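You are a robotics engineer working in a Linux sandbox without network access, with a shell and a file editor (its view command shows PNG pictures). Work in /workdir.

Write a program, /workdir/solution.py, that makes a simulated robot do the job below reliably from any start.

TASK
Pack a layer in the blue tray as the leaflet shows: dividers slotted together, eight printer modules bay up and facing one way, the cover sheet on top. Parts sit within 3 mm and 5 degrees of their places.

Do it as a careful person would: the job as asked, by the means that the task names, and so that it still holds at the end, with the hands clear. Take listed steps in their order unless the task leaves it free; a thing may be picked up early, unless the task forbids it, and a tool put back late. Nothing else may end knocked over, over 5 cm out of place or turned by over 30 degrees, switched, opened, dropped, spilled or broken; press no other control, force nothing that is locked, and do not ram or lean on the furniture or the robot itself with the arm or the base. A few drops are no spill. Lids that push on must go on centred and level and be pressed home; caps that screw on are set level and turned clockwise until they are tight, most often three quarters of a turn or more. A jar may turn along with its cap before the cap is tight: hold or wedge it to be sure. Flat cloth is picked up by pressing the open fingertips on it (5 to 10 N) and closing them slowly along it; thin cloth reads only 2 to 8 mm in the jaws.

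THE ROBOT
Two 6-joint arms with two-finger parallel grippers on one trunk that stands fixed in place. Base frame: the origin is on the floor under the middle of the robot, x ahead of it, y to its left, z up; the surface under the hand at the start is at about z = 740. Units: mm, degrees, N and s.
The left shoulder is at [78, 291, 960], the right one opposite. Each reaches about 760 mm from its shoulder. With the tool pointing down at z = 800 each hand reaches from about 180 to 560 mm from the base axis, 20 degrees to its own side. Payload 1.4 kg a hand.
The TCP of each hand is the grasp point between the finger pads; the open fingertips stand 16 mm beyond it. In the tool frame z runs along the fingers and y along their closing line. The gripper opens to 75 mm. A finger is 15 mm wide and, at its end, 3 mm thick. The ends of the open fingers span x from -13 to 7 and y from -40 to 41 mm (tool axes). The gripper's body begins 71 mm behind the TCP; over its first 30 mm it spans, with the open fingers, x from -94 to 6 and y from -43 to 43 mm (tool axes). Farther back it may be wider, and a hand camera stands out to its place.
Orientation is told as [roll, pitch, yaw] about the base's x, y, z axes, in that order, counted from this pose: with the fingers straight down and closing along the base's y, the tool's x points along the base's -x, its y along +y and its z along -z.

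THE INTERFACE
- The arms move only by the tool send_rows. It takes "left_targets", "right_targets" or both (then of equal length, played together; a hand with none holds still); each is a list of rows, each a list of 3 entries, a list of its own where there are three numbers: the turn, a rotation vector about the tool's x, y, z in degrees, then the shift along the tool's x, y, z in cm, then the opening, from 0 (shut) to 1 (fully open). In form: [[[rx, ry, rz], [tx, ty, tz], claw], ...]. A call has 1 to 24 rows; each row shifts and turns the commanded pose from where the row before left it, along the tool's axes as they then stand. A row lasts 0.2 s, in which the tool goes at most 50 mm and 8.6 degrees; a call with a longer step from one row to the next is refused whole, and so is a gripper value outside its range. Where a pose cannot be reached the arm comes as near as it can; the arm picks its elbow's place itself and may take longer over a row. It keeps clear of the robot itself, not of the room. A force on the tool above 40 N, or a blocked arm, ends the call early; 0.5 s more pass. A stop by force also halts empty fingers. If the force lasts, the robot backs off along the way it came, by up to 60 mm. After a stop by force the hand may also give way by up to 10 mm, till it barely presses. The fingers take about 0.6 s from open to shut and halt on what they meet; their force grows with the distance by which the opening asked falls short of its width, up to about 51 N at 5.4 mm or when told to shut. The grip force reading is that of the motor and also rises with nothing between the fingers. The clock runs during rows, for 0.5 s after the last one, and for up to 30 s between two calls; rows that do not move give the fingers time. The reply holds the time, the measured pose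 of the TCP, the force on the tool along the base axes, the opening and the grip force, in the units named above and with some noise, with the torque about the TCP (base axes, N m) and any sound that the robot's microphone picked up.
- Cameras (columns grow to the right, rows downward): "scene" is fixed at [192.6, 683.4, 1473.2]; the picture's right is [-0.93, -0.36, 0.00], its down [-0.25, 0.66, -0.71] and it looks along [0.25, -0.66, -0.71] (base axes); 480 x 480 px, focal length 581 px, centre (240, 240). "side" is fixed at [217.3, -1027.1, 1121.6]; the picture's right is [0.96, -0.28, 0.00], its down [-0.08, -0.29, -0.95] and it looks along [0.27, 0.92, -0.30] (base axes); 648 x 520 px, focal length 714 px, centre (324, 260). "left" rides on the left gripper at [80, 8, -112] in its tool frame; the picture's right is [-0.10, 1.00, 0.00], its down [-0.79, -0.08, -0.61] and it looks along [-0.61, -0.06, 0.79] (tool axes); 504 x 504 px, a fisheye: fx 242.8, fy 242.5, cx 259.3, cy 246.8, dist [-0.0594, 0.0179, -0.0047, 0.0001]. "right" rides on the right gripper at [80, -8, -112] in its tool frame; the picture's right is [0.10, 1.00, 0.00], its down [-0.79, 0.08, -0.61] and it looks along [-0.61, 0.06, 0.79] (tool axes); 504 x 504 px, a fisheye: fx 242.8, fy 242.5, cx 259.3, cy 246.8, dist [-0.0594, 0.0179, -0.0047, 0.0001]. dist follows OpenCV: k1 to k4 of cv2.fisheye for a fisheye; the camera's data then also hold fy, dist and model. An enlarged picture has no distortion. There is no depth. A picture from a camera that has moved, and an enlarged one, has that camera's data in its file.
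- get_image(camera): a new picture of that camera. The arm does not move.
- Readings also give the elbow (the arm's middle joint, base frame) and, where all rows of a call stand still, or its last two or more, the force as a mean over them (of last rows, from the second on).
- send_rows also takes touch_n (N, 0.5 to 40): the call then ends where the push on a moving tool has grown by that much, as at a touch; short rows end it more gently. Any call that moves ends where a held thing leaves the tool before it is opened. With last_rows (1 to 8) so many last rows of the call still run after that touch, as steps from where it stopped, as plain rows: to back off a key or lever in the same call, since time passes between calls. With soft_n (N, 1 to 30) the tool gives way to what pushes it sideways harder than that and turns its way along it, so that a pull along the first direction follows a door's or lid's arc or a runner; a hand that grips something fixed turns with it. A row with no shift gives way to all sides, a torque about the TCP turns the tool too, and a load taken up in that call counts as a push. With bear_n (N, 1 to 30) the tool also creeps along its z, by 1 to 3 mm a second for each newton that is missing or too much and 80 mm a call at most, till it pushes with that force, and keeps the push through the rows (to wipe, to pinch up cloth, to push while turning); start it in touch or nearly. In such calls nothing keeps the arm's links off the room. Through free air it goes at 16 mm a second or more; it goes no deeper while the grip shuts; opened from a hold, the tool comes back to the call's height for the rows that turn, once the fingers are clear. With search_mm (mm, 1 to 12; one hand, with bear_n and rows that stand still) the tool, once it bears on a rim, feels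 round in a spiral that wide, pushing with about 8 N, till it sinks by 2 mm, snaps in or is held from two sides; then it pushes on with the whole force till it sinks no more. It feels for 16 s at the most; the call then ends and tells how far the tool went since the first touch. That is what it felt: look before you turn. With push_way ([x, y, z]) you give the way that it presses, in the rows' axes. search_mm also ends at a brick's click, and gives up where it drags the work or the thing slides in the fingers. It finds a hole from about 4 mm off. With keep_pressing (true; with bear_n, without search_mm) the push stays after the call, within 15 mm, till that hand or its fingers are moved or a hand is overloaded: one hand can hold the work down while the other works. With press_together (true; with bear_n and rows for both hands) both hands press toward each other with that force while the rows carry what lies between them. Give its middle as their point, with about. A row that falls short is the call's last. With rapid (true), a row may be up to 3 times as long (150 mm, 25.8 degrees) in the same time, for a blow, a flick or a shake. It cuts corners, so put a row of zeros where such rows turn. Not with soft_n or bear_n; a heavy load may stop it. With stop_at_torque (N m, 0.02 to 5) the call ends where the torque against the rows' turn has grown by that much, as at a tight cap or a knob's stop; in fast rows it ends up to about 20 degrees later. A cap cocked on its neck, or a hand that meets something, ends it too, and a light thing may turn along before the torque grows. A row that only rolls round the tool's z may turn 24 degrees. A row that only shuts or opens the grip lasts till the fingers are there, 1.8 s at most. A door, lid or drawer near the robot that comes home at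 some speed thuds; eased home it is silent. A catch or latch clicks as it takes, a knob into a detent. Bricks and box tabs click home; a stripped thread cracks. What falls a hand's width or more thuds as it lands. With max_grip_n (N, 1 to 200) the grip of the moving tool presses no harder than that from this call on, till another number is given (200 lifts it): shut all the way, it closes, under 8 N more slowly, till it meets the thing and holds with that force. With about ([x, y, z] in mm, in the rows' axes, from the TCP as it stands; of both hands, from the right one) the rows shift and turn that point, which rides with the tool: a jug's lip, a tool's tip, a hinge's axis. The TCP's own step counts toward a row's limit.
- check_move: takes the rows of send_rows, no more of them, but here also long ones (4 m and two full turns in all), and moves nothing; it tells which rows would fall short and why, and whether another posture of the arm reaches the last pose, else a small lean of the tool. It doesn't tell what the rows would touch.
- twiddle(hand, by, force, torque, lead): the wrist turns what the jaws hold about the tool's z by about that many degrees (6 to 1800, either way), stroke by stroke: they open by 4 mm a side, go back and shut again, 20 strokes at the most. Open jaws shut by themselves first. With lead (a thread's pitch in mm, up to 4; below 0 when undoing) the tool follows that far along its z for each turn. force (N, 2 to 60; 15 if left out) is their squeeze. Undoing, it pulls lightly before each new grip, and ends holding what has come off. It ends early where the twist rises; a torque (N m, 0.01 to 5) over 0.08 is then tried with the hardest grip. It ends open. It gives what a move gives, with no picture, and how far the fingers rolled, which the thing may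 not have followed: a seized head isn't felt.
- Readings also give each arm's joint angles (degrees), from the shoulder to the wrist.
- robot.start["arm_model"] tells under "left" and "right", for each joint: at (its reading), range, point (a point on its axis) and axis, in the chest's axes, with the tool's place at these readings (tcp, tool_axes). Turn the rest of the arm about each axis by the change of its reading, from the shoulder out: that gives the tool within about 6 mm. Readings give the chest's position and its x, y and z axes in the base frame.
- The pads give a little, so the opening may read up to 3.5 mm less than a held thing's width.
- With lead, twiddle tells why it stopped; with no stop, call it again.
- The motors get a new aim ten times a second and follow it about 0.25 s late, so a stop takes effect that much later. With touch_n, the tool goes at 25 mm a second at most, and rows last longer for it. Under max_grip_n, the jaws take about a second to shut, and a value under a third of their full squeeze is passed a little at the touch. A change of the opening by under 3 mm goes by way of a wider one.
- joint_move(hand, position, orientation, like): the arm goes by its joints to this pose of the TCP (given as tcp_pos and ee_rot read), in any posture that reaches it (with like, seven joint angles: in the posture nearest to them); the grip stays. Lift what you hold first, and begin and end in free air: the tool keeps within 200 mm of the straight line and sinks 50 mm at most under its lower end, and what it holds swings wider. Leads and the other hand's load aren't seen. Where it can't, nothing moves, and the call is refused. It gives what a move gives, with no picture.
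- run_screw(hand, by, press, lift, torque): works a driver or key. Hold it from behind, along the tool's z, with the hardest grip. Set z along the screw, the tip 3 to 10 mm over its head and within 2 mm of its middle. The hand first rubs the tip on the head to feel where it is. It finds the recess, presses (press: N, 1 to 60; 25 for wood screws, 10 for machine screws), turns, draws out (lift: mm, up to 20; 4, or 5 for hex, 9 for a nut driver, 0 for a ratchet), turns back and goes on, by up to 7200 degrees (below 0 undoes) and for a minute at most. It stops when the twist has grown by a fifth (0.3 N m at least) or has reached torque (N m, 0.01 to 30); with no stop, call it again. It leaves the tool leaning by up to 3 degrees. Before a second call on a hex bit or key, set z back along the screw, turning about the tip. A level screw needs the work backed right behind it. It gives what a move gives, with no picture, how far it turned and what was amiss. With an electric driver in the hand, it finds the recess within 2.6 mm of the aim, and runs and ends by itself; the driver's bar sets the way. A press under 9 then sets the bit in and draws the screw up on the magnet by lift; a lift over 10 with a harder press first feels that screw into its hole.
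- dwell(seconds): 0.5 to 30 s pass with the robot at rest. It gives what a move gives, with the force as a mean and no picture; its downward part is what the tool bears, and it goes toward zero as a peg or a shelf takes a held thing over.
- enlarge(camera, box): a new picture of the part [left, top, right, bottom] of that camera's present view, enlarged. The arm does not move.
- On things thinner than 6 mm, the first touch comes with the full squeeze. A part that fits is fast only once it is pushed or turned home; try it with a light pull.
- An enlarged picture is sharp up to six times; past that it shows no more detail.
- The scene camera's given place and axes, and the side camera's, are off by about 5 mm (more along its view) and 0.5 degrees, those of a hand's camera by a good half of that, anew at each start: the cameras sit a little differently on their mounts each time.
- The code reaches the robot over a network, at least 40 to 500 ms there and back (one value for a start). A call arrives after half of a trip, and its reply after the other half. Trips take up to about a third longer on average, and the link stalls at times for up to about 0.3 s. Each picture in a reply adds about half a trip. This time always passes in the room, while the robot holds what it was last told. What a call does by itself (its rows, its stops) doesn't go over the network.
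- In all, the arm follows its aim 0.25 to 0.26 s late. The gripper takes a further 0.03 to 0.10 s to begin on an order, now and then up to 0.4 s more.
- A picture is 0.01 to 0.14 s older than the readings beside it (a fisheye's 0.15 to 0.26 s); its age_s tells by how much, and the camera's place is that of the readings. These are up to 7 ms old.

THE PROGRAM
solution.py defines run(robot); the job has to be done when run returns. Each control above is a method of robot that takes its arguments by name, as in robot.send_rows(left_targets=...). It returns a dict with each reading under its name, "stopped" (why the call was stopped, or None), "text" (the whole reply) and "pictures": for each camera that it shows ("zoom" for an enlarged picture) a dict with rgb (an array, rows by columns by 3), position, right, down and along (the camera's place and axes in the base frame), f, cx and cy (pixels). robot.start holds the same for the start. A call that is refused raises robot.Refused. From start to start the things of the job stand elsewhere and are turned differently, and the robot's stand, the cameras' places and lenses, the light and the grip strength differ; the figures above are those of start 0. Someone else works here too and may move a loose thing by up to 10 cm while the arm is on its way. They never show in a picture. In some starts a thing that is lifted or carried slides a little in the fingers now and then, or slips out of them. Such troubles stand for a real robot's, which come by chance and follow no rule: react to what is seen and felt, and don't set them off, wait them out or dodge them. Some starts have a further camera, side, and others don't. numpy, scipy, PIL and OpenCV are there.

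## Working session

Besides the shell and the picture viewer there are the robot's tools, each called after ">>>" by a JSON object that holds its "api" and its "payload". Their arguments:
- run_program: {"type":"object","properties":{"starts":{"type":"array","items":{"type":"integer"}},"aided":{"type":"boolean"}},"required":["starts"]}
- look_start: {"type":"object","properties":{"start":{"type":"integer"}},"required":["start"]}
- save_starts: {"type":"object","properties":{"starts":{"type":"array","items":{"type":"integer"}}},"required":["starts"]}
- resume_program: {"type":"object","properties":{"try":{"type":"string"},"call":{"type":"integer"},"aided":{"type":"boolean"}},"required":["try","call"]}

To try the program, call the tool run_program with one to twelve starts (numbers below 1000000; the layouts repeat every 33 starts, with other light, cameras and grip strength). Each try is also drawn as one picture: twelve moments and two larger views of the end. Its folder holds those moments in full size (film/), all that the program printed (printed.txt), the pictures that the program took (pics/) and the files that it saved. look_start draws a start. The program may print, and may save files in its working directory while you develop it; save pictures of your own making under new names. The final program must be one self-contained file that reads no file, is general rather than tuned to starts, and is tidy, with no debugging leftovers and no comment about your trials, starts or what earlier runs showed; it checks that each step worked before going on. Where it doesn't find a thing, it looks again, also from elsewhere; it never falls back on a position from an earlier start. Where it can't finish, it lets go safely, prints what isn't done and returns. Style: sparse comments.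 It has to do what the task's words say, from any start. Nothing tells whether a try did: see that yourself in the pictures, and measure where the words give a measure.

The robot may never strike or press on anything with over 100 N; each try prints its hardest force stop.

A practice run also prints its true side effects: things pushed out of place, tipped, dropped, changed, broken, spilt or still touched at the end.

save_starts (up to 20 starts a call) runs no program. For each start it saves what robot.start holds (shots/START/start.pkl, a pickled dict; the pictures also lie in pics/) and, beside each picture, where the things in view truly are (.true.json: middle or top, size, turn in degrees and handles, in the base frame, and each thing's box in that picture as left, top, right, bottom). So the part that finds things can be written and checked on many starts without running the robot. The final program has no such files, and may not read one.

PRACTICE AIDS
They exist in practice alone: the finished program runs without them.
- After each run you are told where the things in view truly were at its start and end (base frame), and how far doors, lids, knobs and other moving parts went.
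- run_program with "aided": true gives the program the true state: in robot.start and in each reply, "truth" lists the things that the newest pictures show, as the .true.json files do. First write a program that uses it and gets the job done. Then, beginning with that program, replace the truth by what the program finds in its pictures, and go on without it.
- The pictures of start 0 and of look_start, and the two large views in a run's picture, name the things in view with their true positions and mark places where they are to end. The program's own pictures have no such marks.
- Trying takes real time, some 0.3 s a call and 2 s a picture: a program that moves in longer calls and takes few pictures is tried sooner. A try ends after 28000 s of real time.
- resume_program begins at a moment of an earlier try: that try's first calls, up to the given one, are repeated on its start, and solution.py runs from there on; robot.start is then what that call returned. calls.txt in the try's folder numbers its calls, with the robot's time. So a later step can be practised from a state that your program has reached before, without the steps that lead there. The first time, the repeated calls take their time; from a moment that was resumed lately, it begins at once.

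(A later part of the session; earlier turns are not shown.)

```bash
cd /workdir; cat dev/job.py dev/eyes.py
```

```text
from modules import *  # dev

COVER_SEAT, COVER_TOP = frame([0, 0, 37]), TABLE + 38
COVER_IN_HAND = (1.0, 1.0, 1.5, 2, 2, 1)


def cover_grips():
    """Pinches of the bridge between the holes, or else of the strip between a hole and a long edge."""
    spots = [(0, 0, 90, 24, 0)] + [(x, y, 0, 64, 12) for x in (-24, 24) for y in (-44, 44)]
    grips = []
    for (x, y, yaw, width, cost), flip, tilt in itertools.product(spots, (0, 180), range(0, 36, 5)):
        tool = frame([x, y, 0], rz(yaw + flip)) @ pinch([0.11 * tilt - 2, 0, -2.8 - 0.075 * tilt], 0, tilt)
        grips.append(Grip(tool, tool, width, cost + 0.3 * abs(tilt - 20)))
    return grips


class Job(Modules):
    """The whole job: each step is tried again, after a new look, when it runs into trouble."""

    def __init__(self, robot):
        super().__init__(robot)
        self.cover = None

    def find_cover(self):
        self.things = [b for b in self.things if b is not self.cover]
        self.cover = Body(COVER, frame([*(self.tray.pose[:2, 3] - [60, 305]), COVER_TOP - 1.5]))
        self.look_for(self.right, self.cover, COVER_TOP, "cover")
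        self.things.append(self.cover)
        note("cover", versus(self.cover, "cover sheet"))  # dev

    def cover_seat(self, held):
        """The half turn of the cover on the tray that the arm does best, and its comfort there."""
        seats = [COVER_SEAT @ frame(R=rz(a)) for a in (0, 180)]
        ends = [self.tray.pose @ seat @ held for seat in seats]
        rooms = [comfort(self.right, T, self.right.above(T)) for T in ends]
        return seats[int(np.argmax(rooms))], max(rooms)

    def plan_cover(self):
        arm, best = self.right, (np.inf, None)
        for grip in cover_grips():
            T = self.cover.world @ grip.taken
            room = min(comfort(arm, T, arm.above(T)), self.cover_seat(grip.held)[1])
            cost = grip.cost + 2 * max(12 - room, 0)
            if room > 3.5 and cost < best[0]:
                best = cost, grip
        if best[1] is None:
            raise Trouble("the cover is out of reach")
        return best[1]

    def pick_cover(self):
        arm, cover = self.right, self.cover
        cover.put_on(None)
        for attempt in range(4):
            grip, before = self.plan_cover(), cover.pose
            arm.jaws(grip.thickness + 21)
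            arm.travel(arm.above(cover.pose @ grip.taken, 55))
            if not self.relocate(arm, cover, cover.pose[2, 3] + 1.5):
                self.look_for(arm, cover, cover.pose[2, 3] + 1.5, "cover")
            elif np.linalg.norm(untwist(inv(before) @ cover.pose)) < 12:
                break
        else:
            raise Trouble("the cover does not stay in view")
        arm.line(lifted(cover.pose @ grip.taken, 14))
        self.study([arm.picture()], {cover: flat(2, 0.7), arm.hand: HAND_SIGMA}, NEAR, "holes")
        T = cover.pose @ grip.taken
        arm.trim(lifted(T, 12), gauge(TIPS, (2, 2, 3, 1.5, 2, 1.5)), 3)
        arm.line(T, step=5, free=False)
        arm.trim(T, gauge(TIPS, (2, 2.5, 0.9, 1.2, 2, 1.5)), 3, free=False)
        arm.jaws(0)
        note("   gripped", arm.width, untwist(inv(T) @ arm.pose), cover.shares, versus(cover, "cover sheet"))  # dev
        if abs(arm.width - grip.thickness) > 7:
            raise Trouble("the cover was missed")
        arm.grasp(cover, inv(arm.pose) @ cover.pose)
        arm.line(lifted(arm.pose, 15), step=5, free=False)
        if not self.choose([arm.picture()], cover, [cover.pose], {cover: (3, 3, 2, 3, 3, 3)}, NEAR, 0.55, tag="held"):
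            arm.line(arm.taken_at, step=5, free=False)
            arm.release(grip.thickness + 16)
            raise Trouble("the cover does not sit in the fingers as it should")

    def watch_cover(self, seat, sigma=COVER_IN_HAND):
        """The cover's twist from its seat, as both cameras show it."""
        free = {self.tray: flat(3, 1), self.right.hand: HAND_SIGMA, self.left.hand: WATCHER_SIGMA, self.cover: sigma}
        self.study(self.both_views(self.cover), free, NEAR, "cover")
        note("   cover", untwist(inv(self.tray.pose @ seat) @ self.cover.world), self.cover.shares, self.tray.shares, in_tray("cover sheet"))  # dev
        if min(self.cover.score, self.tray.score) < 0.4:
            raise Trouble("the cover or the tray was lost from sight")
        return untwist(inv(self.tray.pose @ seat) @ self.cover.world)

    def put_cover(self):
        arm, cover = self.right, self.cover
        seat = self.cover_seat(inv(cover.pose))[0]

        def goal(height):
            return self.tray.pose @ seat @ frame([0, 0, height]) @ inv(cover.pose)
        if abs(wrap(yaw_of(cover.world) - yaw_of(self.tray.pose @ seat))) > 30:
            arm.line(lifted(arm.pose, 35), free=False)
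            middle = between(cover.world, self.tray.pose @ seat @ frame([0, 0, 50]), 0.5)
            middle[0, 3] = np.clip(middle[0, 3], 370, self.tray.pose[0, 3] - 20)
            arm.travel(middle @ inv(cover.pose))
        arm.travel(goal(45))
        self.post_watcher(self.tray.pose @ seat, 138)
        self.watch_cover(seat)
        arm.line(goal(9), step=8)
        self.watch_cover(seat)
        for attempt in range(3):
            arm.trim(goal(6), gauge(cover.pose, (0.7, 0.7, 2, 1, 0.6, 0.4)), 4)
            arm.line(goal(-1), step=3, free=False)
            miss = self.watch_cover(seat)
            if np.linalg.norm(miss[:2]) < 1.3 + 0.3 * attempt and abs(miss[5]) < 1:
                break
            if attempt < 2:
                arm.line(goal(7), step=4, free=False)
        arm.release(arm.width + 14, self.tray)
        arm.line(lifted(arm.pose, 15), step=5, free=False)
        arm.line(arm.above(arm.pose, 30), free=False)
        return seat

    def place_cover(self):
        if self.right.held is None:
            self.left.park(False)
            self.pick_cover()
        miss = self.watch_cover(self.put_cover(), (3, 3, 1, 1, 1, 2))
        if np.linalg.norm(miss[:2]) > 2.2 or abs(miss[2]) > 3 or np.linalg.norm(miss[3:]) > 2:
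            raise Trouble("the cover does not sit in its place")

    def check_cells(self):
        """Looks at every packed module once more, and puts right those that were disturbed."""
        arm = self.right
        for attempt in range(3):
            wrong = []
            for x in (82, -82):
                self.vantage(arm, apply(self.tray.pose, [x, 0, 20]), 230, 70)
                if not self.relocate(arm, self.tray, TABLE + 22):
                    self.look_for(arm, self.tray, TABLE + 22, "tray")
                wrong += [i for i, cell in enumerate(CELLS) if cell[0, 3] * x > 0 and not (i in self.packed and self.sits_well(arm, i))]
            if not wrong:
                return
            for index in wrong:
                self.fill_cell(index)

    def recover(self):
        """Frees the arms after a trouble, and looks for what has left the fingers."""
        for arm in self.arms:
            if not arm.synced:
                arm.sync()
            lost = arm.held if arm.width < 0.7 else None
            if lost:
                arm.release(20)
                self.things.remove(lost)
            elif arm.held is None and arm.claw == 0:
                arm.jaws(arm.width + 12)
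            arm.rise()
            if lost and lost.shape is MODULE:
                self.survey([lost.pose[:2, 3]])

    def persist(self, step, *args):
        for attempt in range(5):
            try:
                if attempt:
                    self.recover()
                return step(*args)
            except (Trouble, self.robot.Refused) as trouble:
                reason = str(trouble)
                note("TROUBLE", step.__name__, args, reason)  # dev
                print("[" + reason[:60] + "]", end=" ")  # dev
        raise Trouble(reason)

    def withdraw(self):
        """Puts back whatever is held where it was taken, and brings the arms clear."""
        for arm in self.arms:
            if arm.held:
                arm.travel(arm.above(arm.taken_at))
                arm.line(arm.taken_at, step=6, free=False)
                arm.release(arm.width + 14)
            arm.rise()
        for arm in self.arms:
            arm.park(False)


def run(robot):
    robot = Spy(robot)  # dev
    job = Job(robot)  # final
    job, first = dev_begin(robot)  # dev
    steps = [("finding the tray", job.calibrate_arms), ("finding the modules", job.survey, (), 3),
             ("finding the cover", job.find_cover), ("finding the dividers", job.find_rack), ("reaching the tray", job.draw_tray)]
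    steps += [(f"divider {i + 1}", job.place_divider, i) for i in range(len(SEATS))]
    steps += [(f"module {i + 1}", job.fill_cell, i) for i in range(len(CELLS))]
    steps += [("checking the modules", job.check_cells), ("the cover", job.place_cover)]
    for i, (name, *step) in enumerate(steps):
        if i < first or dev_skip(job, i): continue  # dev
        note("STEP", name); save_state(job, i)  # dev
        try:
            job.persist(*step)
        except Trouble as trouble:
            print(f"Not done ({trouble}):", ", ".join(name for name, *_ in steps[i:]))
            if i > 4 and dev_go_on(job): continue  # dev
            break
        except Exception: dev_crash()  # dev
    try:
        job.persist(job.withdraw)
    except Trouble as trouble:
        print(f"The arms could not be brought clear ({trouble}).")
    print("t", round(_DEV["clock"]), "\nD", in_tray("divider"), "\nM", in_tray("printer"), "\nC", in_tray("cover sheet"))  # dev
from find import *  # dev

HAND_SIGMA = (1.5, 1.5, 2.0, 0.4, 0.4, 0.3)
WATCHER_SIGMA = (6, 6, 6, 1.5, 1.5, 1.5)
WIDE, NEAR, FINE = (20, 14, 9, 5, 3, 1.8, 1.2), (8, 5, 3, 1.8, 1.2), (3, 1.8, 1.2, 1.2)
TIPS = frame([0, 0, 16])


def flat(shift, yaw):
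    """The sigma of a thing that may only slide on the table."""
    return shift, shift, 0, 0, 0, yaw


def facing(T, like):
    """T, turned by half a turn if that brings its y axis nearer to a direction."""
    return T @ frame(R=rz(180 * (T[:2, 1] @ like[:2] < 0)))


def pinch(tip, yaw=0.0, tilt=0.0, lean=0.0):
    """The tool frame that puts the fingertips at a point."""
    return pointing(tip, yaw, tilt, lean) @ inv(TIPS)


def comfort(arm, *poses):
    """How far the arm stays from its limits at these tool poses; below zero out of reach."""
    room = 90.0
    for T in poses:
        q = arm.joints(T)
        if q is None:
            return -1.0
        room = min(room, margin(q), (q[2] - Q_LOW[2]) / 3, stand_gap(arm.side, fk(arm.side, q)))
    return room


class Scene:
    """The arms, and what is known of the things on the table."""

    def __init__(self, robot):
        self.robot = robot
        self.left, self.right = self.arms = Arm(robot, "left"), Arm(robot, "right")
        self.left.partner, self.right.partner = self.right, self.left
        self.things = []
        self.tray = None

    def study(self, views, free, radii=NEAR, tag=""):
        """Fits the free bodies (body: sigma) to the views; these may be hands, whose local correction then follows."""
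        parts = [b for arm in self.arms for b in [arm.hand] + arm.fingers]
        measured = [b for b in free if b not in parts]
        measured += [b for b in self.things if b.on in measured and b not in free and b.shape in (LONG, SHORT)]
        bodies = self.things + parts + [b for b in measured if b not in self.things]
        before = {b: b.pose.copy() for b in free}  # dev
        fit(views, bodies, measured, {b: np.array(sigma, float) for b, sigma in free.items()}, radii)
        for arm in self.arms:
            arm.settle()
        n = keep(tag, views, bodies, before, {b: np.array(s, float) for b, s in free.items()}, measured, radii, q=[a.q for a in self.arms], width=[a.width for a in self.arms])  # dev
        note(f"look {n} {tag}", *[f"\n      {NAMES[id(b.shape)]} {b.shares}/{b.seen} moved {untwist(inv(before[b]) @ b.pose)} sd {b.spread}" for b in free])  # dev

    def choose(self, views, body, guesses, free, radii, least, enough=0.0, tag=""):
        """Fits from guesses of a body's pose, and keeps the best result if it scores at least so much."""
        before = {b: b.pose for b in free}
        best = least, before
        for guess in guesses:
            for b in free:
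                b.pose = guess if b is body else before[b]
            self.study(views, free, radii, tag)
            if body.score > best[0] and body.seen > 25:
                best = body.score, {b: b.pose for b in free}
                if body.score > enough:
                    break
        for b, pose in best[1].items():
            b.pose = pose
        for arm in self.arms:
            arm.settle()
        return best[1] is not before

    def search(self, arm, view, shape, top, centre, reach, count=1):
        return locate(view, arm.riders, shape, top, centre, reach, count)

    def relocate(self, arm, body, top, sigma=HAND_SIGMA, least=0.48):
        """Finds a thing that stands level where it was, or near there, in a new picture; tells whether it did."""
        view = arm.picture()

        def guesses():
            yield body.pose
            for _, T in self.search(arm, view, body.shape, top, body.pose[:2, 3], 150, 2):
                yield facing(T, body.pose[:2, 1])
        return self.choose([view], body, guesses(), {body: flat(10, 3), arm.hand: sigma}, WIDE, least, 0.65, "find")

    def look_for(self, arm, body, top, name):
        for shift, azimuth, distance, elevation in ((0, None, 300, 70), (70, 150, 380, 60), (-70, 210, 380, 60)):
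            self.vantage(arm, body.pose[:3, 3] + [0, shift, 0], distance, elevation, azimuth)
            if self.relocate(arm, body, top, least=0.55):
                return
        raise Trouble(f"the {name} was not found")

    def vantage(self, arm, target, distance, elevation, azimuth=None, beside=False):
        """Brings the camera to look at a point, as nearly from the given side as the arm allows."""
        if azimuth is None:
            away = root(arm.side) - target
            azimuth = math.degrees(math.atan2(away[1], away[0]))
        options = itertools.product((0, -30, 40, 80, 130, 200), (0, -8, 8, -16, 16, -30), (0, -10, 10, -20, 20, -35, 35, -50, 50))
        weights = np.array([0.08, 1, 1] if beside else [0.25, 1, 0.5])
        for dd, de, da in sorted(options, key=lambda o: np.linalg.norm(o * weights)):
            eye = target + rz(azimuth + da) @ ry(-elevation - de) @ [distance + dd, 0, 0]
            T = pointing(eye, azimuth + da + 180, 66 - elevation - de) @ frame(-arm.camera.pose[:3, 3])
            q = arm.joints(T, 7)
            if q is not None and arm.lowest(T) > CLEAR and not (beside and arm.gap([q]) < ARMS_APART + 25):
                note("vantage", arm.side, distance + dd, elevation + de, azimuth + da)  # dev
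                return arm.travel(T, not beside)
        raise Trouble(f"the {arm.side} arm finds no place to look from")

    def sight_fingers(self, arm):
        """Finds where the camera sits relative to the fingers."""
        arm.picture()
        view = arm.picture(apply(arm.pose, box((-6, 6), (-44, 44), (-15, 16))))
        fit([view], arm.fingers, arm.fingers, {arm.camera: np.array([3, 3, 3, 0.3, 0.3, 0.3])}, (6, 4, 2.5, 1.5, 0.8, 0.6))
        note("fingers", arm.side, untwist(inv(MOUNTS[arm.side]) @ arm.camera.pose), [f.shares for f in arm.fingers])  # dev

    def viewpoints(self, arm, count):
        """Widely different tool poses from which the arm sees the tray."""
        rng, options = np.random.default_rng(1), []
        x, y = self.tray.pose[:2, 3]
        corners = apply(self.tray.pose, box((-165, 0, 165), (-71, 71), (22,)))
        for _ in range(4000):
            place = [rng.uniform(250, x), y + rng.uniform(-200, 420), rng.uniform(850, 950)]
            T = pointing(place, rng.uniform(-130, 130), rng.uniform(-5, 35), rng.uniform(-25, 25))
            q = ik(arm.side, T)
            if margin(q) > 10 and abs(q[0]) < 62 and stand_gap(arm.side, T) > 25:
                X = apply(inv(T @ arm.camera.pose), corners)
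                uv = arm.lens.project(X)
                clear = arm.lens.inside(uv, 25) & (uv[:, 1] < 240) & (np.linalg.norm(X, axis=1) < 530)
                if clear.sum() >= 5:
                    options.append(q)
        chosen, scale = [arm.q], np.array([1.5, 1, 1, 1, 1, 0.35])
        while options and len(chosen) <= count:
            gaps = [min(np.linalg.norm((q - c) * scale) for c in chosen) for q in options]
            chosen.append(options.pop(int(np.argmax(gaps))))
        tour = [chosen.pop(0)]
        while chosen:
            tour.append(chosen.pop(int(np.argmin([np.abs(q - tour[-1]).max() for q in chosen]))))
        return [fk(arm.side, q) for q in tour[1:]]

    def sight_tray(self, arm, centre, reach):
        """The empty tray as the arm sees it from where it stands; None if unseen."""
        view = arm.picture()
        merit, T = self.search(arm, view, TRAY, TABLE + 22, centre, reach)[0]
        tray = Body(TRAY, facing(T, [1, 0]))
        self.study([view], {tray: (20, 20, 15, 4, 4, 5)}, WIDE, "tray")
        return tray if merit > 0.5 and tray.score > 0.52 and tray.seen > 100 else None

    def calibrate_arms(self):
        """Finds the tray, and fits both arms' models to its looks from many postures."""
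        sightings = []
        for arm in self.arms:
            arm.sync()
        for arm, first in ((self.right, pointing([370, -190, 960], 0, 25)), (self.left, pointing([380, 120, 960], -40, 20))):
            arm.partner.park(False)
            arm.travel(first)
            self.sight_fingers(arm)
            for shift in ((0, 0), (60, 70), (0, -90), (-40, 90)):
                if self.tray is None:
                    arm.travel(frame([*shift, 0]) @ first)
                    self.tray = self.sight_tray(arm, (500, -180), 270)
            if self.tray is None:
                raise Trouble("the tray was not found")
            self.tray.pose = level(self.tray.pose, TABLE)
            for T in self.viewpoints(arm, 7):
                arm.travel(T)
                tray = self.sight_tray(arm, self.tray.pose[:2, 3], 130)
                if tray:
                    sightings.append((arm, arm.q, arm.play, inv(arm.pose) @ tray.pose, tray.cov))
                    misses = calibrate(sightings, self.arms, self.tray)
                    arm.correct(np.eye(4))
            note("calibrated", arm.side, misses, "\n", arm.model, self.tray.pose[:3, 3], yaw_of(self.tray.pose))  # dev
        self.things.append(self.tray)
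```

```bash
cd /workdir; cat dev/arm.py dev/shapes.py
```

```text
from shapes import *  # dev

MOUNTS = {"right": frame([80.1, -7.85, -111.0], turn([-30.58, -27.72, 81.08])),
          "left": frame([80.07, 7.82, -110.46], turn([-28.46, -31.36, 91.75]))}
OPENING = 75.0
CLEAR, ARMS_APART = TABLE + 55, 165.0
HULL = np.vstack([box((-7, 6), (-41, 41), (16,)), box((-50, 6), (-52, 52), (-32,)), box((-96, 8), (-50, 50), (-66, -170)),
                  box((72, 100), (-22, 22), (-134, -106))])
# Per joint, in degrees: its dead band, its least sure step, and the scatter of a step.
FRICTION = np.array([0.36, 0.92, 0.47, 0.66, 0.64, 0.5])
LEAST_STEP = np.array([0.05, 0.1, 0.3, 0.3, 0.05, 0.05])
SCATTER = np.array([0.06, 0.14, 0.18, 0.18, 0.07, 0.07])
# Arm model: joint offsets, sag per N m, backlash, and a twist of the tool.
MODEL_MEAN = np.r_[np.zeros(6), 0, 0.05, 0.05, 0.35, 0, 0, 0.12, 0, 0, 0.04, 0.12, 0.05, np.zeros(6)]
MODEL_SIGMA = np.r_[1, 1.5, 1.5, 1.5, 1.5, 1.5, 1e-3, 0.04, 0.04, 0.3, 0.4, 1e-3, 0.04, 1e-3, 1e-3, 0.04, 0.05, 0.03,
                    0.7, 0.7, 0.7, 0.3, 0.3, 0.3]


class Trouble(Exception):
    """A step did not work."""


def overreach(step):
    """How far past its dead band a joint is aimed when it moves by a step: it creeps a little before that."""
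    step = np.clip(step, 0.02, 50)
    return step + 0.15 * np.log(-np.expm1(-step / 0.15))


def gauge(spot, tolerance, slant=(0, 0)):
    """Turns a twist of the tool into errors at a spot, in tolerances; a shift along the slant counts as height."""
    shear = np.eye(6)
    shear[:2, 2] = np.negative(slant)
    return shear @ adjoint(inv(spot)) / np.array(tolerance, float)[:, None]


def gravity_torque(side, q):
    shoulder, elbow, joint4, wrist, T = chain(side, q)
    masses = np.array([1.47, 0.98, 0.47, 0.4, 0.65])
    centres = np.array([(shoulder + elbow) / 2, (elbow + joint4) / 2, wrist, wrist, apply(T, [-38, 0, -90])])
    axes = jacobian(side, q)[3:].T
    torque = np.zeros(6)
    for j, point in enumerate((shoulder, elbow, joint4, wrist)):
        lever = masses[j:] @ (centres[j:] - point)
        torque[j + 1] = 9.81e-3 * (lever[0] * axes[j + 1, 1] - lever[1] * axes[j + 1, 0])
    return torque


class Arm:
    """One arm, driven in joint space with its friction and its calibration allowed for."""

    def __init__(self, robot, side):
        self.robot, self.side = robot, side
        self.model, self.drift = MODEL_MEAN.copy(), np.eye(4)
        self.play, self.bias, self.friction = np.zeros(6), np.zeros(6), FRICTION.copy()
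        self.q = read_joints(side, robot.start)
        self.aim, self.claw, self.synced = self.q.copy(), 1.0, False
        self.hand = Body(PALM, np.eye(4))
        self.camera = Body(None, MOUNTS[side], self.hand)
        self.fingers = [Body(FINGERS[s], np.eye(4), self.hand) for s in (-1, 1)]
        self.lens = View(robot.start["pictures"][side], self.camera)
        self.held = self.taken_at = self.partner = None
        self.take(robot.start)

    @property
    def pose(self):
        return self.hand.pose

    @property
    def riders(self):
        return [self.hand] + self.fingers + ([self.held] if self.held else [])

    def take(self, reply):
        q = read_joints(self.side, reply)
        self.play = np.clip(self.play + (q - self.q) / 0.13, -1, 1)
        self.q, self.width = q, float(reply[self.side + "_width"])
        self.reply = reply  # dev
        for s, finger in zip((-1, 1), self.fingers):
            finger.pose = frame([0, s * self.width / 2, 0])
        self.correct(self.drift)

    def correct(self, drift):
        """Sets the local correction between the arm's model and where the camera finds the hand."""
        self.drift = drift
        self.hand.pose = drift @ self.tool(self.q, self.play)

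    def settle(self):
        """Keeps the hand where a fit has put it."""
        self.drift = self.pose @ inv(self.tool(self.q, self.play))

    def slack(self, q, play):
        """The true joint angles less the read ones are this matrix times the model."""
        torque = gravity_torque(self.side, q)
        flank = np.clip(play - torque / 0.08, -1, 1)
        return np.hstack([np.eye(6), np.diag(torque), -np.diag(flank), np.zeros((6, 6))])

    def tool(self, q, play):
        return fk(self.side, q + self.slack(q, play) @ self.model) @ twist(self.model[18:])

    def joints(self, T, room=0.0):
        """The joint readings at which the tool is at T; None where it is out of reach."""
        true = ik(self.side, inv(self.drift) @ T @ inv(twist(self.model[18:])))
        if true is None:
            return None
        play = np.clip(self.play + (true - self.q - self.slack(self.q, self.play) @ self.model) / 0.3, -1, 1)
        q = true - self.slack(true, play) @ self.model
        return q if margin(q) > room and stand_gap(self.side, fk(self.side, q)) > 3 + room else None

    def gap(self, path):
        other = skeleton(self.partner.side, self.partner.q)
        return min(apart(skeleton(self.side, q), other) for q in path)

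    def lowest(self, T):
        points = HULL if self.held is None else np.vstack([HULL, apply(self.held.pose, self.held.shape.bounds)])
        return float((points @ T[2, :3]).min() + T[2, 3])

    def sync(self):
        """Makes the commanded pose known, by commanding the present one."""
        T = fk(self.side, self.q)
        angles = Rotation.from_matrix(T[:3, :3] @ DOWN).as_euler("xyz", degrees=True)
        self.aim = self.q.copy()
        self.take(self.robot.joint_move(hand=self.side, position=T[:3, 3].tolist(), orientation=angles.tolist()))
        self.synced = True

    def send(self, aims, give=9.0):
        """Plays joint aims as rows; raises Trouble if the arm is stopped, or a joint falls short by more than give."""
        rows, last = [], self.aim
        for q in aims:
            for parts in range(1, 40):
                frames = [fk(self.side, last + (q - last) * i / parts) for i in range(parts + 1)]
                steps = [untwist(inv(a) @ b) for a, b in zip(frames, frames[1:])]
                if all(np.linalg.norm(s[:3]) < 49 and np.linalg.norm(s[3:]) < 8.5 for s in steps):
                    break
            rows += [[s[3:].tolist(), (s[:3] / 10).tolist(), self.claw] for s in steps]
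            last = q
        self.aim = last.copy()
        for i in range(0, len(rows), 24):
            reply = self.robot.send_rows(**{self.side + "_targets": rows[i:i + 24]})
            self.take(reply)
            if reply["stopped"]:
                note("STOPPED", reply["text"])  # dev
                self.aim, self.synced = self.q.copy(), False
                raise Trouble(f"the {self.side} arm was stopped: {reply['stopped']}")
        if np.abs(self.q - self.aim).max() > give:
            note("FAR", self.q - self.aim, reply["text"])  # dev
            self.synced = False
            raise Trouble(f"the {self.side} arm fell short")

    def follow(self, path, free=True):
        """Leads each joint along the path by its friction; at rest the aims sit amid the dead bands."""
        aims, start, last, way, run = [], self.q, self.q, np.zeros(6), np.zeros(6)
        for q in path:
            step, lead = q - last, self.friction.copy()
            lead[1] *= 0.25 + gravity_torque(self.side, q)[1] / 11
            heading = np.where(np.abs(step) > 0.04, np.sign(step), way)
            run, way = np.where(heading == way, run, 0) + step * heading, heading
            if not aims and np.abs(step).max() < 3:
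                aims.append(last + self.bias + 0.7 * lead * way)
            aims.append(q + self.bias + way * (lead + overreach(run) - np.clip(run, 0.02, 50)))
            last = q
        self.send(aims + [aims[-1], last + self.bias], 4.5 if free else 9.0)
        self.play = np.where(run > 0.3, way, self.play)
        self.correct(self.drift)
        trace(self.side, len(path), free, start, last, self.q, way, self.bias, self.friction)  # dev
        if free:
            run = np.minimum(run, 5)
            short = np.clip(overreach(run) - overreach(run + (self.q - last) * way), -0.6, 0.6) * np.abs(way)
            creep = (self.q - start) * (way == 0)
            creep = np.clip(creep - np.clip(creep, -0.06, 0.06), -0.3, 0.3)
            self.bias = np.clip(self.bias + 0.33 * short * way - 1.2 * creep, -0.9, 0.9)
            self.friction = np.clip(self.friction + 0.15 * short - 0.3 * np.abs(creep), 0.5 * FRICTION, 1.7 * FRICTION)

    def line(self, *goals, step=12.0, free=True):
        """Moves the tool along straight lines."""
        path, last = [], self.pose
        for T in goals:
            d = untwist(inv(last) @ T)
            n = math.ceil(max(np.linalg.norm(d[:3]) / step, np.linalg.norm(d[3:]) / min(7, step / 2), 1e-6))
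            path += [self.joints(between(last, T, (i + 1) / n)) for i in range(n)]
            last = T
        if any(q is None for q in path):
            raise Trouble(f"a place is out of the {self.side} arm's reach")
        self.follow(path, free)

    def response(self):
        """The tool's twist per degree of each joint."""
        return np.kron(np.eye(2), self.pose[:3, :3].T) @ jacobian(self.side, self.q)

    def step(self, step, free=True):
        play = np.where(step == 0, self.play, np.sign(step))
        self.follow([self.q + step + (self.slack(self.q, self.play) - self.slack(self.q, play)) @ self.model], free)

    def nudge(self, miss, scale, free=True):
        """A small move that makes up what is missing on a gauge, by those joints whose stick and slip matters least."""
        J, best = scale @ self.response(), (np.inf, None)
        for used in itertools.product((False, True), repeat=6):
            used = np.array(used)
            A, step = J[:, used], np.zeros(6)
            step[used] = np.linalg.solve(A.T @ A + 0.05 * np.eye(used.sum()), A.T @ miss)
            step = np.where(used, np.sign(step) * np.maximum(np.abs(step), LEAST_STEP), 0)
            cost = ((miss - J @ step) ** 2).sum() + ((A * SCATTER[used]) ** 2).sum()
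            if used.any() and cost < best[0]:
                best = cost, step
        before, q = self.pose, self.q  # dev
        self.step(best[1], free)
        note("      nudge", best[1], "did", self.q - q, "miss", miss, "->", miss - scale @ untwist(inv(before) @ self.pose))  # dev

    def trim(self, T, scale, tries=5, free=True):
        """Brings the tool to T, within the tolerances of a gauge."""
        for _ in range(tries):
            miss = untwist(inv(self.pose) @ T)
            if np.abs(scale @ miss).max() < 1:
                return
            if np.linalg.norm(miss) > 9:
                self.line(T, free=free)
            else:
                self.nudge(scale @ miss, scale, free)

    def above(self, T, least=40.0):
        """The pose from which the tool comes down to T: clear of all that stands on the table."""
        rise = max(least, CLEAR - self.lowest(T))
        return frame([*(-0.4 * rise * T[:2, 2]), rise]) @ T

    def rise(self):
        rise = CLEAR - self.lowest(self.pose)
        while rise > 3:
            for outward in (0, -0.5, 0.5, -1.5):
                T = frame(rz(self.q[0]) @ [outward * rise, 0, rise]) @ self.pose
                if self.joints(T, 1) is not None:
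                    return self.line(T, free=False)
            rise -= 5

    def route(self, goal):
        """Even steps in joint space to a goal, arched where they would sink."""
        floor = min(self.lowest(self.pose), self.lowest(self.drift @ self.tool(goal, self.play)), CLEAR + 20) - 3
        n, arch = math.ceil(max(np.abs(goal - self.q).max() / 7, 1e-6)), 0
        while True:
            path = [self.q + (goal - self.q) * s - [0, arch * math.sin(math.pi * s), 0, 0, 0, 0]
                    for s in np.linspace(0, 1, n + 1)]
            poses = [self.drift @ self.tool(q, self.play) for q in path]
            steps = [untwist(inv(a) @ b) for a, b in zip(poses, poses[1:])]
            if any(np.linalg.norm(s[:3]) > 40 or np.linalg.norm(s[3:]) > 7.5 for s in steps):
                n += 1
            elif min(map(self.lowest, poses)) < floor and arch < 30:
                arch += 2
            else:
                return path[1:]

    def travel(self, T, insist=True):
        """Rises clear of the table and goes to the tool pose T, round the stand, with the other arm out of the way."""
        self.rise()
        if not self.synced:
            self.sync()
        if np.linalg.norm(T[:3, 3] - self.pose[:3, 3]) > 120:
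            self.correct(np.eye(4))
        goal = self.joints(T)
        if goal is None:
            raise Trouble(f"a place is out of the {self.side} arm's reach")
        path = self.route(goal)
        if insist and self.gap(path) < ARMS_APART:
            self.partner.park(False)
        if min(stand_gap(self.side, fk(self.side, q)) for q in path) < 2:
            note("detour")  # dev
            self.follow(self.route(np.r_[(self.q[0] + goal[0]) / 2, 25, 85, 70, 0, (self.q[5] + goal[5]) / 2]))
            path = self.route(goal)
        self.follow(path)

    def park(self, insist=True):
        sign = 1 if self.side == "left" else -1
        T = pointing([300, 450 * sign, 970], 25 * sign)
        if np.linalg.norm(self.pose[:3, 3] - T[:3, 3]) > 30:
            self.travel(T, insist)

    def jaws(self, width):
        self.claw = float(np.clip(width / OPENING, 0, 1))
        self.send([self.aim])

    def grasp(self, body, pose):
        """Notes that a body now rides in the fingers at a pose."""
        body.pose, body.on = pose, self.hand
        self.held, self.taken_at = body, self.pose

    def release(self, width, onto=None):
        self.follow([self.q], free=False)
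        self.held.put_on(onto)
        self.held = None
        self.jaws(width)

    def picture(self, points=None, pad=0.05):
        """The hand camera's whole view, or its enlarged part that holds the points (base frame)."""
        if points is None:
            self.lens = View(self.robot.get_image(camera=self.side)["pictures"][self.side], self.camera)
            return self.lens
        X = apply(inv(self.camera.world), points)
        slopes = np.clip(X[:, :2] / np.maximum(X[:, 2:], 1), -1.3, 1.3)
        middle, half = (slopes.min(0) + slopes.max(0)) / 2, max(np.ptp(slopes, axis=0).max() / 2 + pad, 0.18)
        uv = np.clip(self.lens.project(np.array([(middle[0] + s * half, middle[1], 1) for s in (-1, 0, 1)])), 6, 497)
        row = (uv[:, 1].min() + uv[:, 1].max()) / 2
        part = [round(v) for v in (uv[0, 0], row - 5, uv[2, 0], row + 5)]
        return View(self.robot.enlarge(camera=self.side, box=part)["pictures"]["zoom"], self.camera, self.lens.mat)


def calibrate(sightings, arms, tray):
    """Fits the arm models and the tray's place to sightings (arm, joints, play, tray in the tool frame, spread)."""
    slots = {arm.side: slice(6 + 24 * i, 30 + 24 * i) for i, arm in enumerate(arms)}
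    weight = 1 / np.r_[100, 100, 1e-3, 1e-3, 1e-3, 30, np.tile(MODEL_SIGMA, len(arms))] ** 2
    for step in range(8):
        H = np.diag(weight)
        g = weight * np.concatenate([np.zeros(6)] + [MODEL_MEAN - arm.model for arm in arms])
        misses = []
        for arm, q, play, seen, spread in sightings:
            T, slack = arm.tool(q, play), arm.slack(q, play)
            to_tray = adjoint(inv(seen))
            J = np.zeros((6, len(weight)))
            J[:, :6] = np.eye(6)
            moves = np.kron(np.eye(2), T[:3, :3].T) @ jacobian(arm.side, q + slack @ arm.model) @ slack
            J[:, slots[arm.side]] = -to_tray @ (moves + np.eye(6, 24, 18))
            e = untwist(inv(tray.pose) @ T @ seen)
            W = np.linalg.inv(spread + to_tray @ np.diag([0.4] * 3 + [0.03] * 3) @ to_tray.T)
            misses.append(math.sqrt(e @ W @ e / 6))
            W /= 1 + (misses[-1] / 2) ** 2 * (step > 1)
            H += J.T @ W @ J
            g += J.T @ W @ e
        delta = np.linalg.solve(H, g)
        tray.pose = tray.pose @ twist(delta[:6])
        for arm in arms:
            arm.model += delta[slots[arm.side]]
    return np.array(misses)
from vis import *  # dev

TABLE = 740.0


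def prism(axis, span, polygon):
    return np.array([np.insert(np.array(p, float), axis, s) for p in polygon for s in span])


def circle(a, b, r, n=10):
    return [(a + r * math.cos(t), b + r * math.sin(t)) for t in np.arange(n) * 2 * math.pi / n]


def tray_shape(L=165.5, W=71.5, H=22.0, wall=3.0, r=1.2, floor=4.0, rb=1.0):
    c = 0.293 * r
    def section(o):
        s, o = np.sign(o), abs(o)
        return [(s * a, z) for a, z in [(o - rb, 0), (o - .293 * rb, .293 * rb), (o, rb), (o, H - r), (o - c, H - c), (o - r, H), (o - wall + r, H),
                                        (o - wall + c, H - c), (o - wall, H - r), (o - wall, 0)]]
    parts = [(box((-L + 1, L - 1), (-W + 1, W - 1), (0.5, floor)), BLUE)]
    for s in (-1, 1):
        parts.append((prism(0, (-L + 1, L - 1), section(s * W)), BLUE))
        parts.append((prism(1, (-W + 1, W - 1), section(s * L)), BLUE))
    return Shape(parts, 4.0)


def finger_shape(sign, tip=16.0, xf=5.3, b0=-7.1, b1=-29.8, b2=-50, t0=2.9, t1=6.8, t2=14.1, g0=0, g1=0.8, g2=2.3, zk=26.5):
    def ring(z, back, inner, thick):
        return box((back, xf), (sign * inner, sign * (inner + thick)), (z,))
    rings = [ring(tip, b0, g0, t0), ring(tip - zk, b1, g1, t1), ring(tip - 48, b2, g2, t2), ring(tip - 76, -94, 1.5, 25), ring(tip - 88, -94, 1.5, 25)]
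    return Shape([(np.vstack(rings[i:i + 2]), DARK if i < 2 else MIXED) for i in range(4)], 1.5)


def module_shape():
    """x runs from the gears to the lever, y toward the print head, z out of the bay."""
    plate = ([(9, -16), (-14.7, -16), (-23.7, -11.3), (-29.7, -0.3), (-29.8, 10.6), (-10, 12.2), (11.5, 12.2), (11.5, -7.3)],
             [(11.5, -7.3), (26.3, -5.1), (26.5, 12.7), (23.1, 15.7), (9.1, 15.7), (6.3, 12.2)],
             [(-29.8, 10.6), (-24.8, 15.7), (-12.8, 15.7), (-10, 12.2)])
    bay = [(-28.9, 10.8), (-28.6, 0.6), (-26, -5.6), (-22.6, -10.1), (-18.3, -13), (-13.6, -14.7), (8.4, -14.9), (10.5, 10.5)]
    boxes = [((-32, 32), (8, 24.7), (-7, 10.5), DARK), ((-27.7, 27.7), (20.6, 24.5), (10, 14.6), DARK),
             ((-27.7, 27.7), (20.6, 25.5), (14.6, 14.8), WHITE), ((-27.7, 27.7), (24.5, 25.5), (10, 14.8), WHITE),
             ((32.8, 35.7), (13.3, 21.8), (9.3, 15), WHITE), ((-35.9, -31), (-2.2, 4.9), (-1.3, 9.6), DARK),
             ((-7.5, 3), (22, 27.5), (-2.5, 7), MIXED), ((-20.5, -14), (22, 30), (0, 7), MIXED), ((13, 24), (22, 27), (-0.5, 6), MIXED),
             ((-36, -32), (-12.5, -4.7), (-2.6, 7.9), MIXED), ((32, 36), (-16.2, 8.4), (-8.4, 5.4), MIXED),
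             ((-35, 31), (12, 25), (-9.5, -6), MIXED)]
    for s in (-1, 1):
        boxes += [((31 * s, 35.9 * s), (-21.8, -12.1), (3, 10.5), DARK), ((31 * s, 35.8 * s), (14.2, 23.9), (-3.2, 7.6), DARK),
                  ((28.8 * s, 30.9 * s), (11, 25.2), (11, 15), MIXED)]
    parts = [(prism(0, (31.1 * s, 32.8 * s), p), DARK) for p in plate for s in (-1, 1)] + [(prism(0, (-32, 32), bay), DARK)]
    parts += [(prism(0, (-37, -32), circle(*gear, 6)), MIXED) for gear in ((12.7, 9.9, 3.5), (19.9, 2.1, 4.8))]
    return Shape(parts + [(box(x, y, z), material) for x, y, z, material in boxes], 2.5)


def divider_shape(length, slots, up, gap=1.9, flare=1.6):
    """x along the strip, z up from its middle; the slots open upward or downward."""
    half = length / 2
    parts = [(box((-half, half), (-1.5, 1.5), (0, -11 * up)), TAN)]
    for a, b in zip([None] + slots, slots + [None]):
        left = [(-half, 0), (-half, 11)] if a is None else [(a + gap, 0), (a + gap, 8), (a + gap + flare, 11)]
        right = [(half, 0), (half, 11)] if b is None else [(b - gap, 0), (b - gap, 8), (b - gap - flare, 11)]
        parts.append((prism(1, (-1.5, 1.5), [(x, z * up) for x, z in left + right]), TAN))
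    return Shape(parts, 2.0)


def cover_shape(hole=14.0, apart=24.0):
    """x along the sheet, the origin in its middle."""
    parts = [(box((-170, 170), (hole * s, 76 * s), (-1.5, 1.5)), TAN) for s in (-1, 1)]
    parts += [(box(((apart + hole) * s, 170 * s), (-hole, hole), (-1.5, 1.5)), TAN) for s in (-1, 1)]
    parts.append((box((hole - apart, apart - hole), (-hole, hole), (-1.5, 1.5)), TAN))
    for x in (-apart, apart):
        rim = circle(x, 0, hole, 12)
        for a, b in zip(rim, rim[1:] + rim[:1]):
            corner = (x + math.copysign(hole, a[0] + b[0] - 2 * x), math.copysign(hole, a[1] + b[1]))
            parts.append((prism(2, (-1.5, 1.5), [a, b, corner]), TAN))
    return Shape(parts, 4.0)


TRAY, MODULE, COVER = tray_shape(), module_shape(), cover_shape()
LONG, SHORT = divider_shape(324, [-82, 0, 82], 1), divider_shape(136, [0], -1)
RACK = Shape([(box((-60, 60), (-56, 56), (0, 5)), DARK)]
             + [(box((34 * s, 60 * s), (-56, 56), (0, 13)), DARK) for s in (-1, 1)], 4.0)
SHADE = Shape([(box((-40, 40), (-34, 34), (-17, -1)), MIXED)], 50.0)
FINGERS = {s: finger_shape(s) for s in (-1, 1)}
PALM = Shape([(box((-96, 8), (-50, 50), (-170, -66)), MIXED), (box((-80, -8), (-36, 36), (-300, -170)), MIXED)], 50.0)
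NAMES = {id(v): k for k, v in dict(TRAY=TRAY, MODULE=MODULE, COVER=COVER, LONG=LONG, SHORT=SHORT, RACK=RACK, FM=FINGERS[-1], FP=FINGERS[1], PALM=PALM, SHADE=SHADE).items()}  # dev
```

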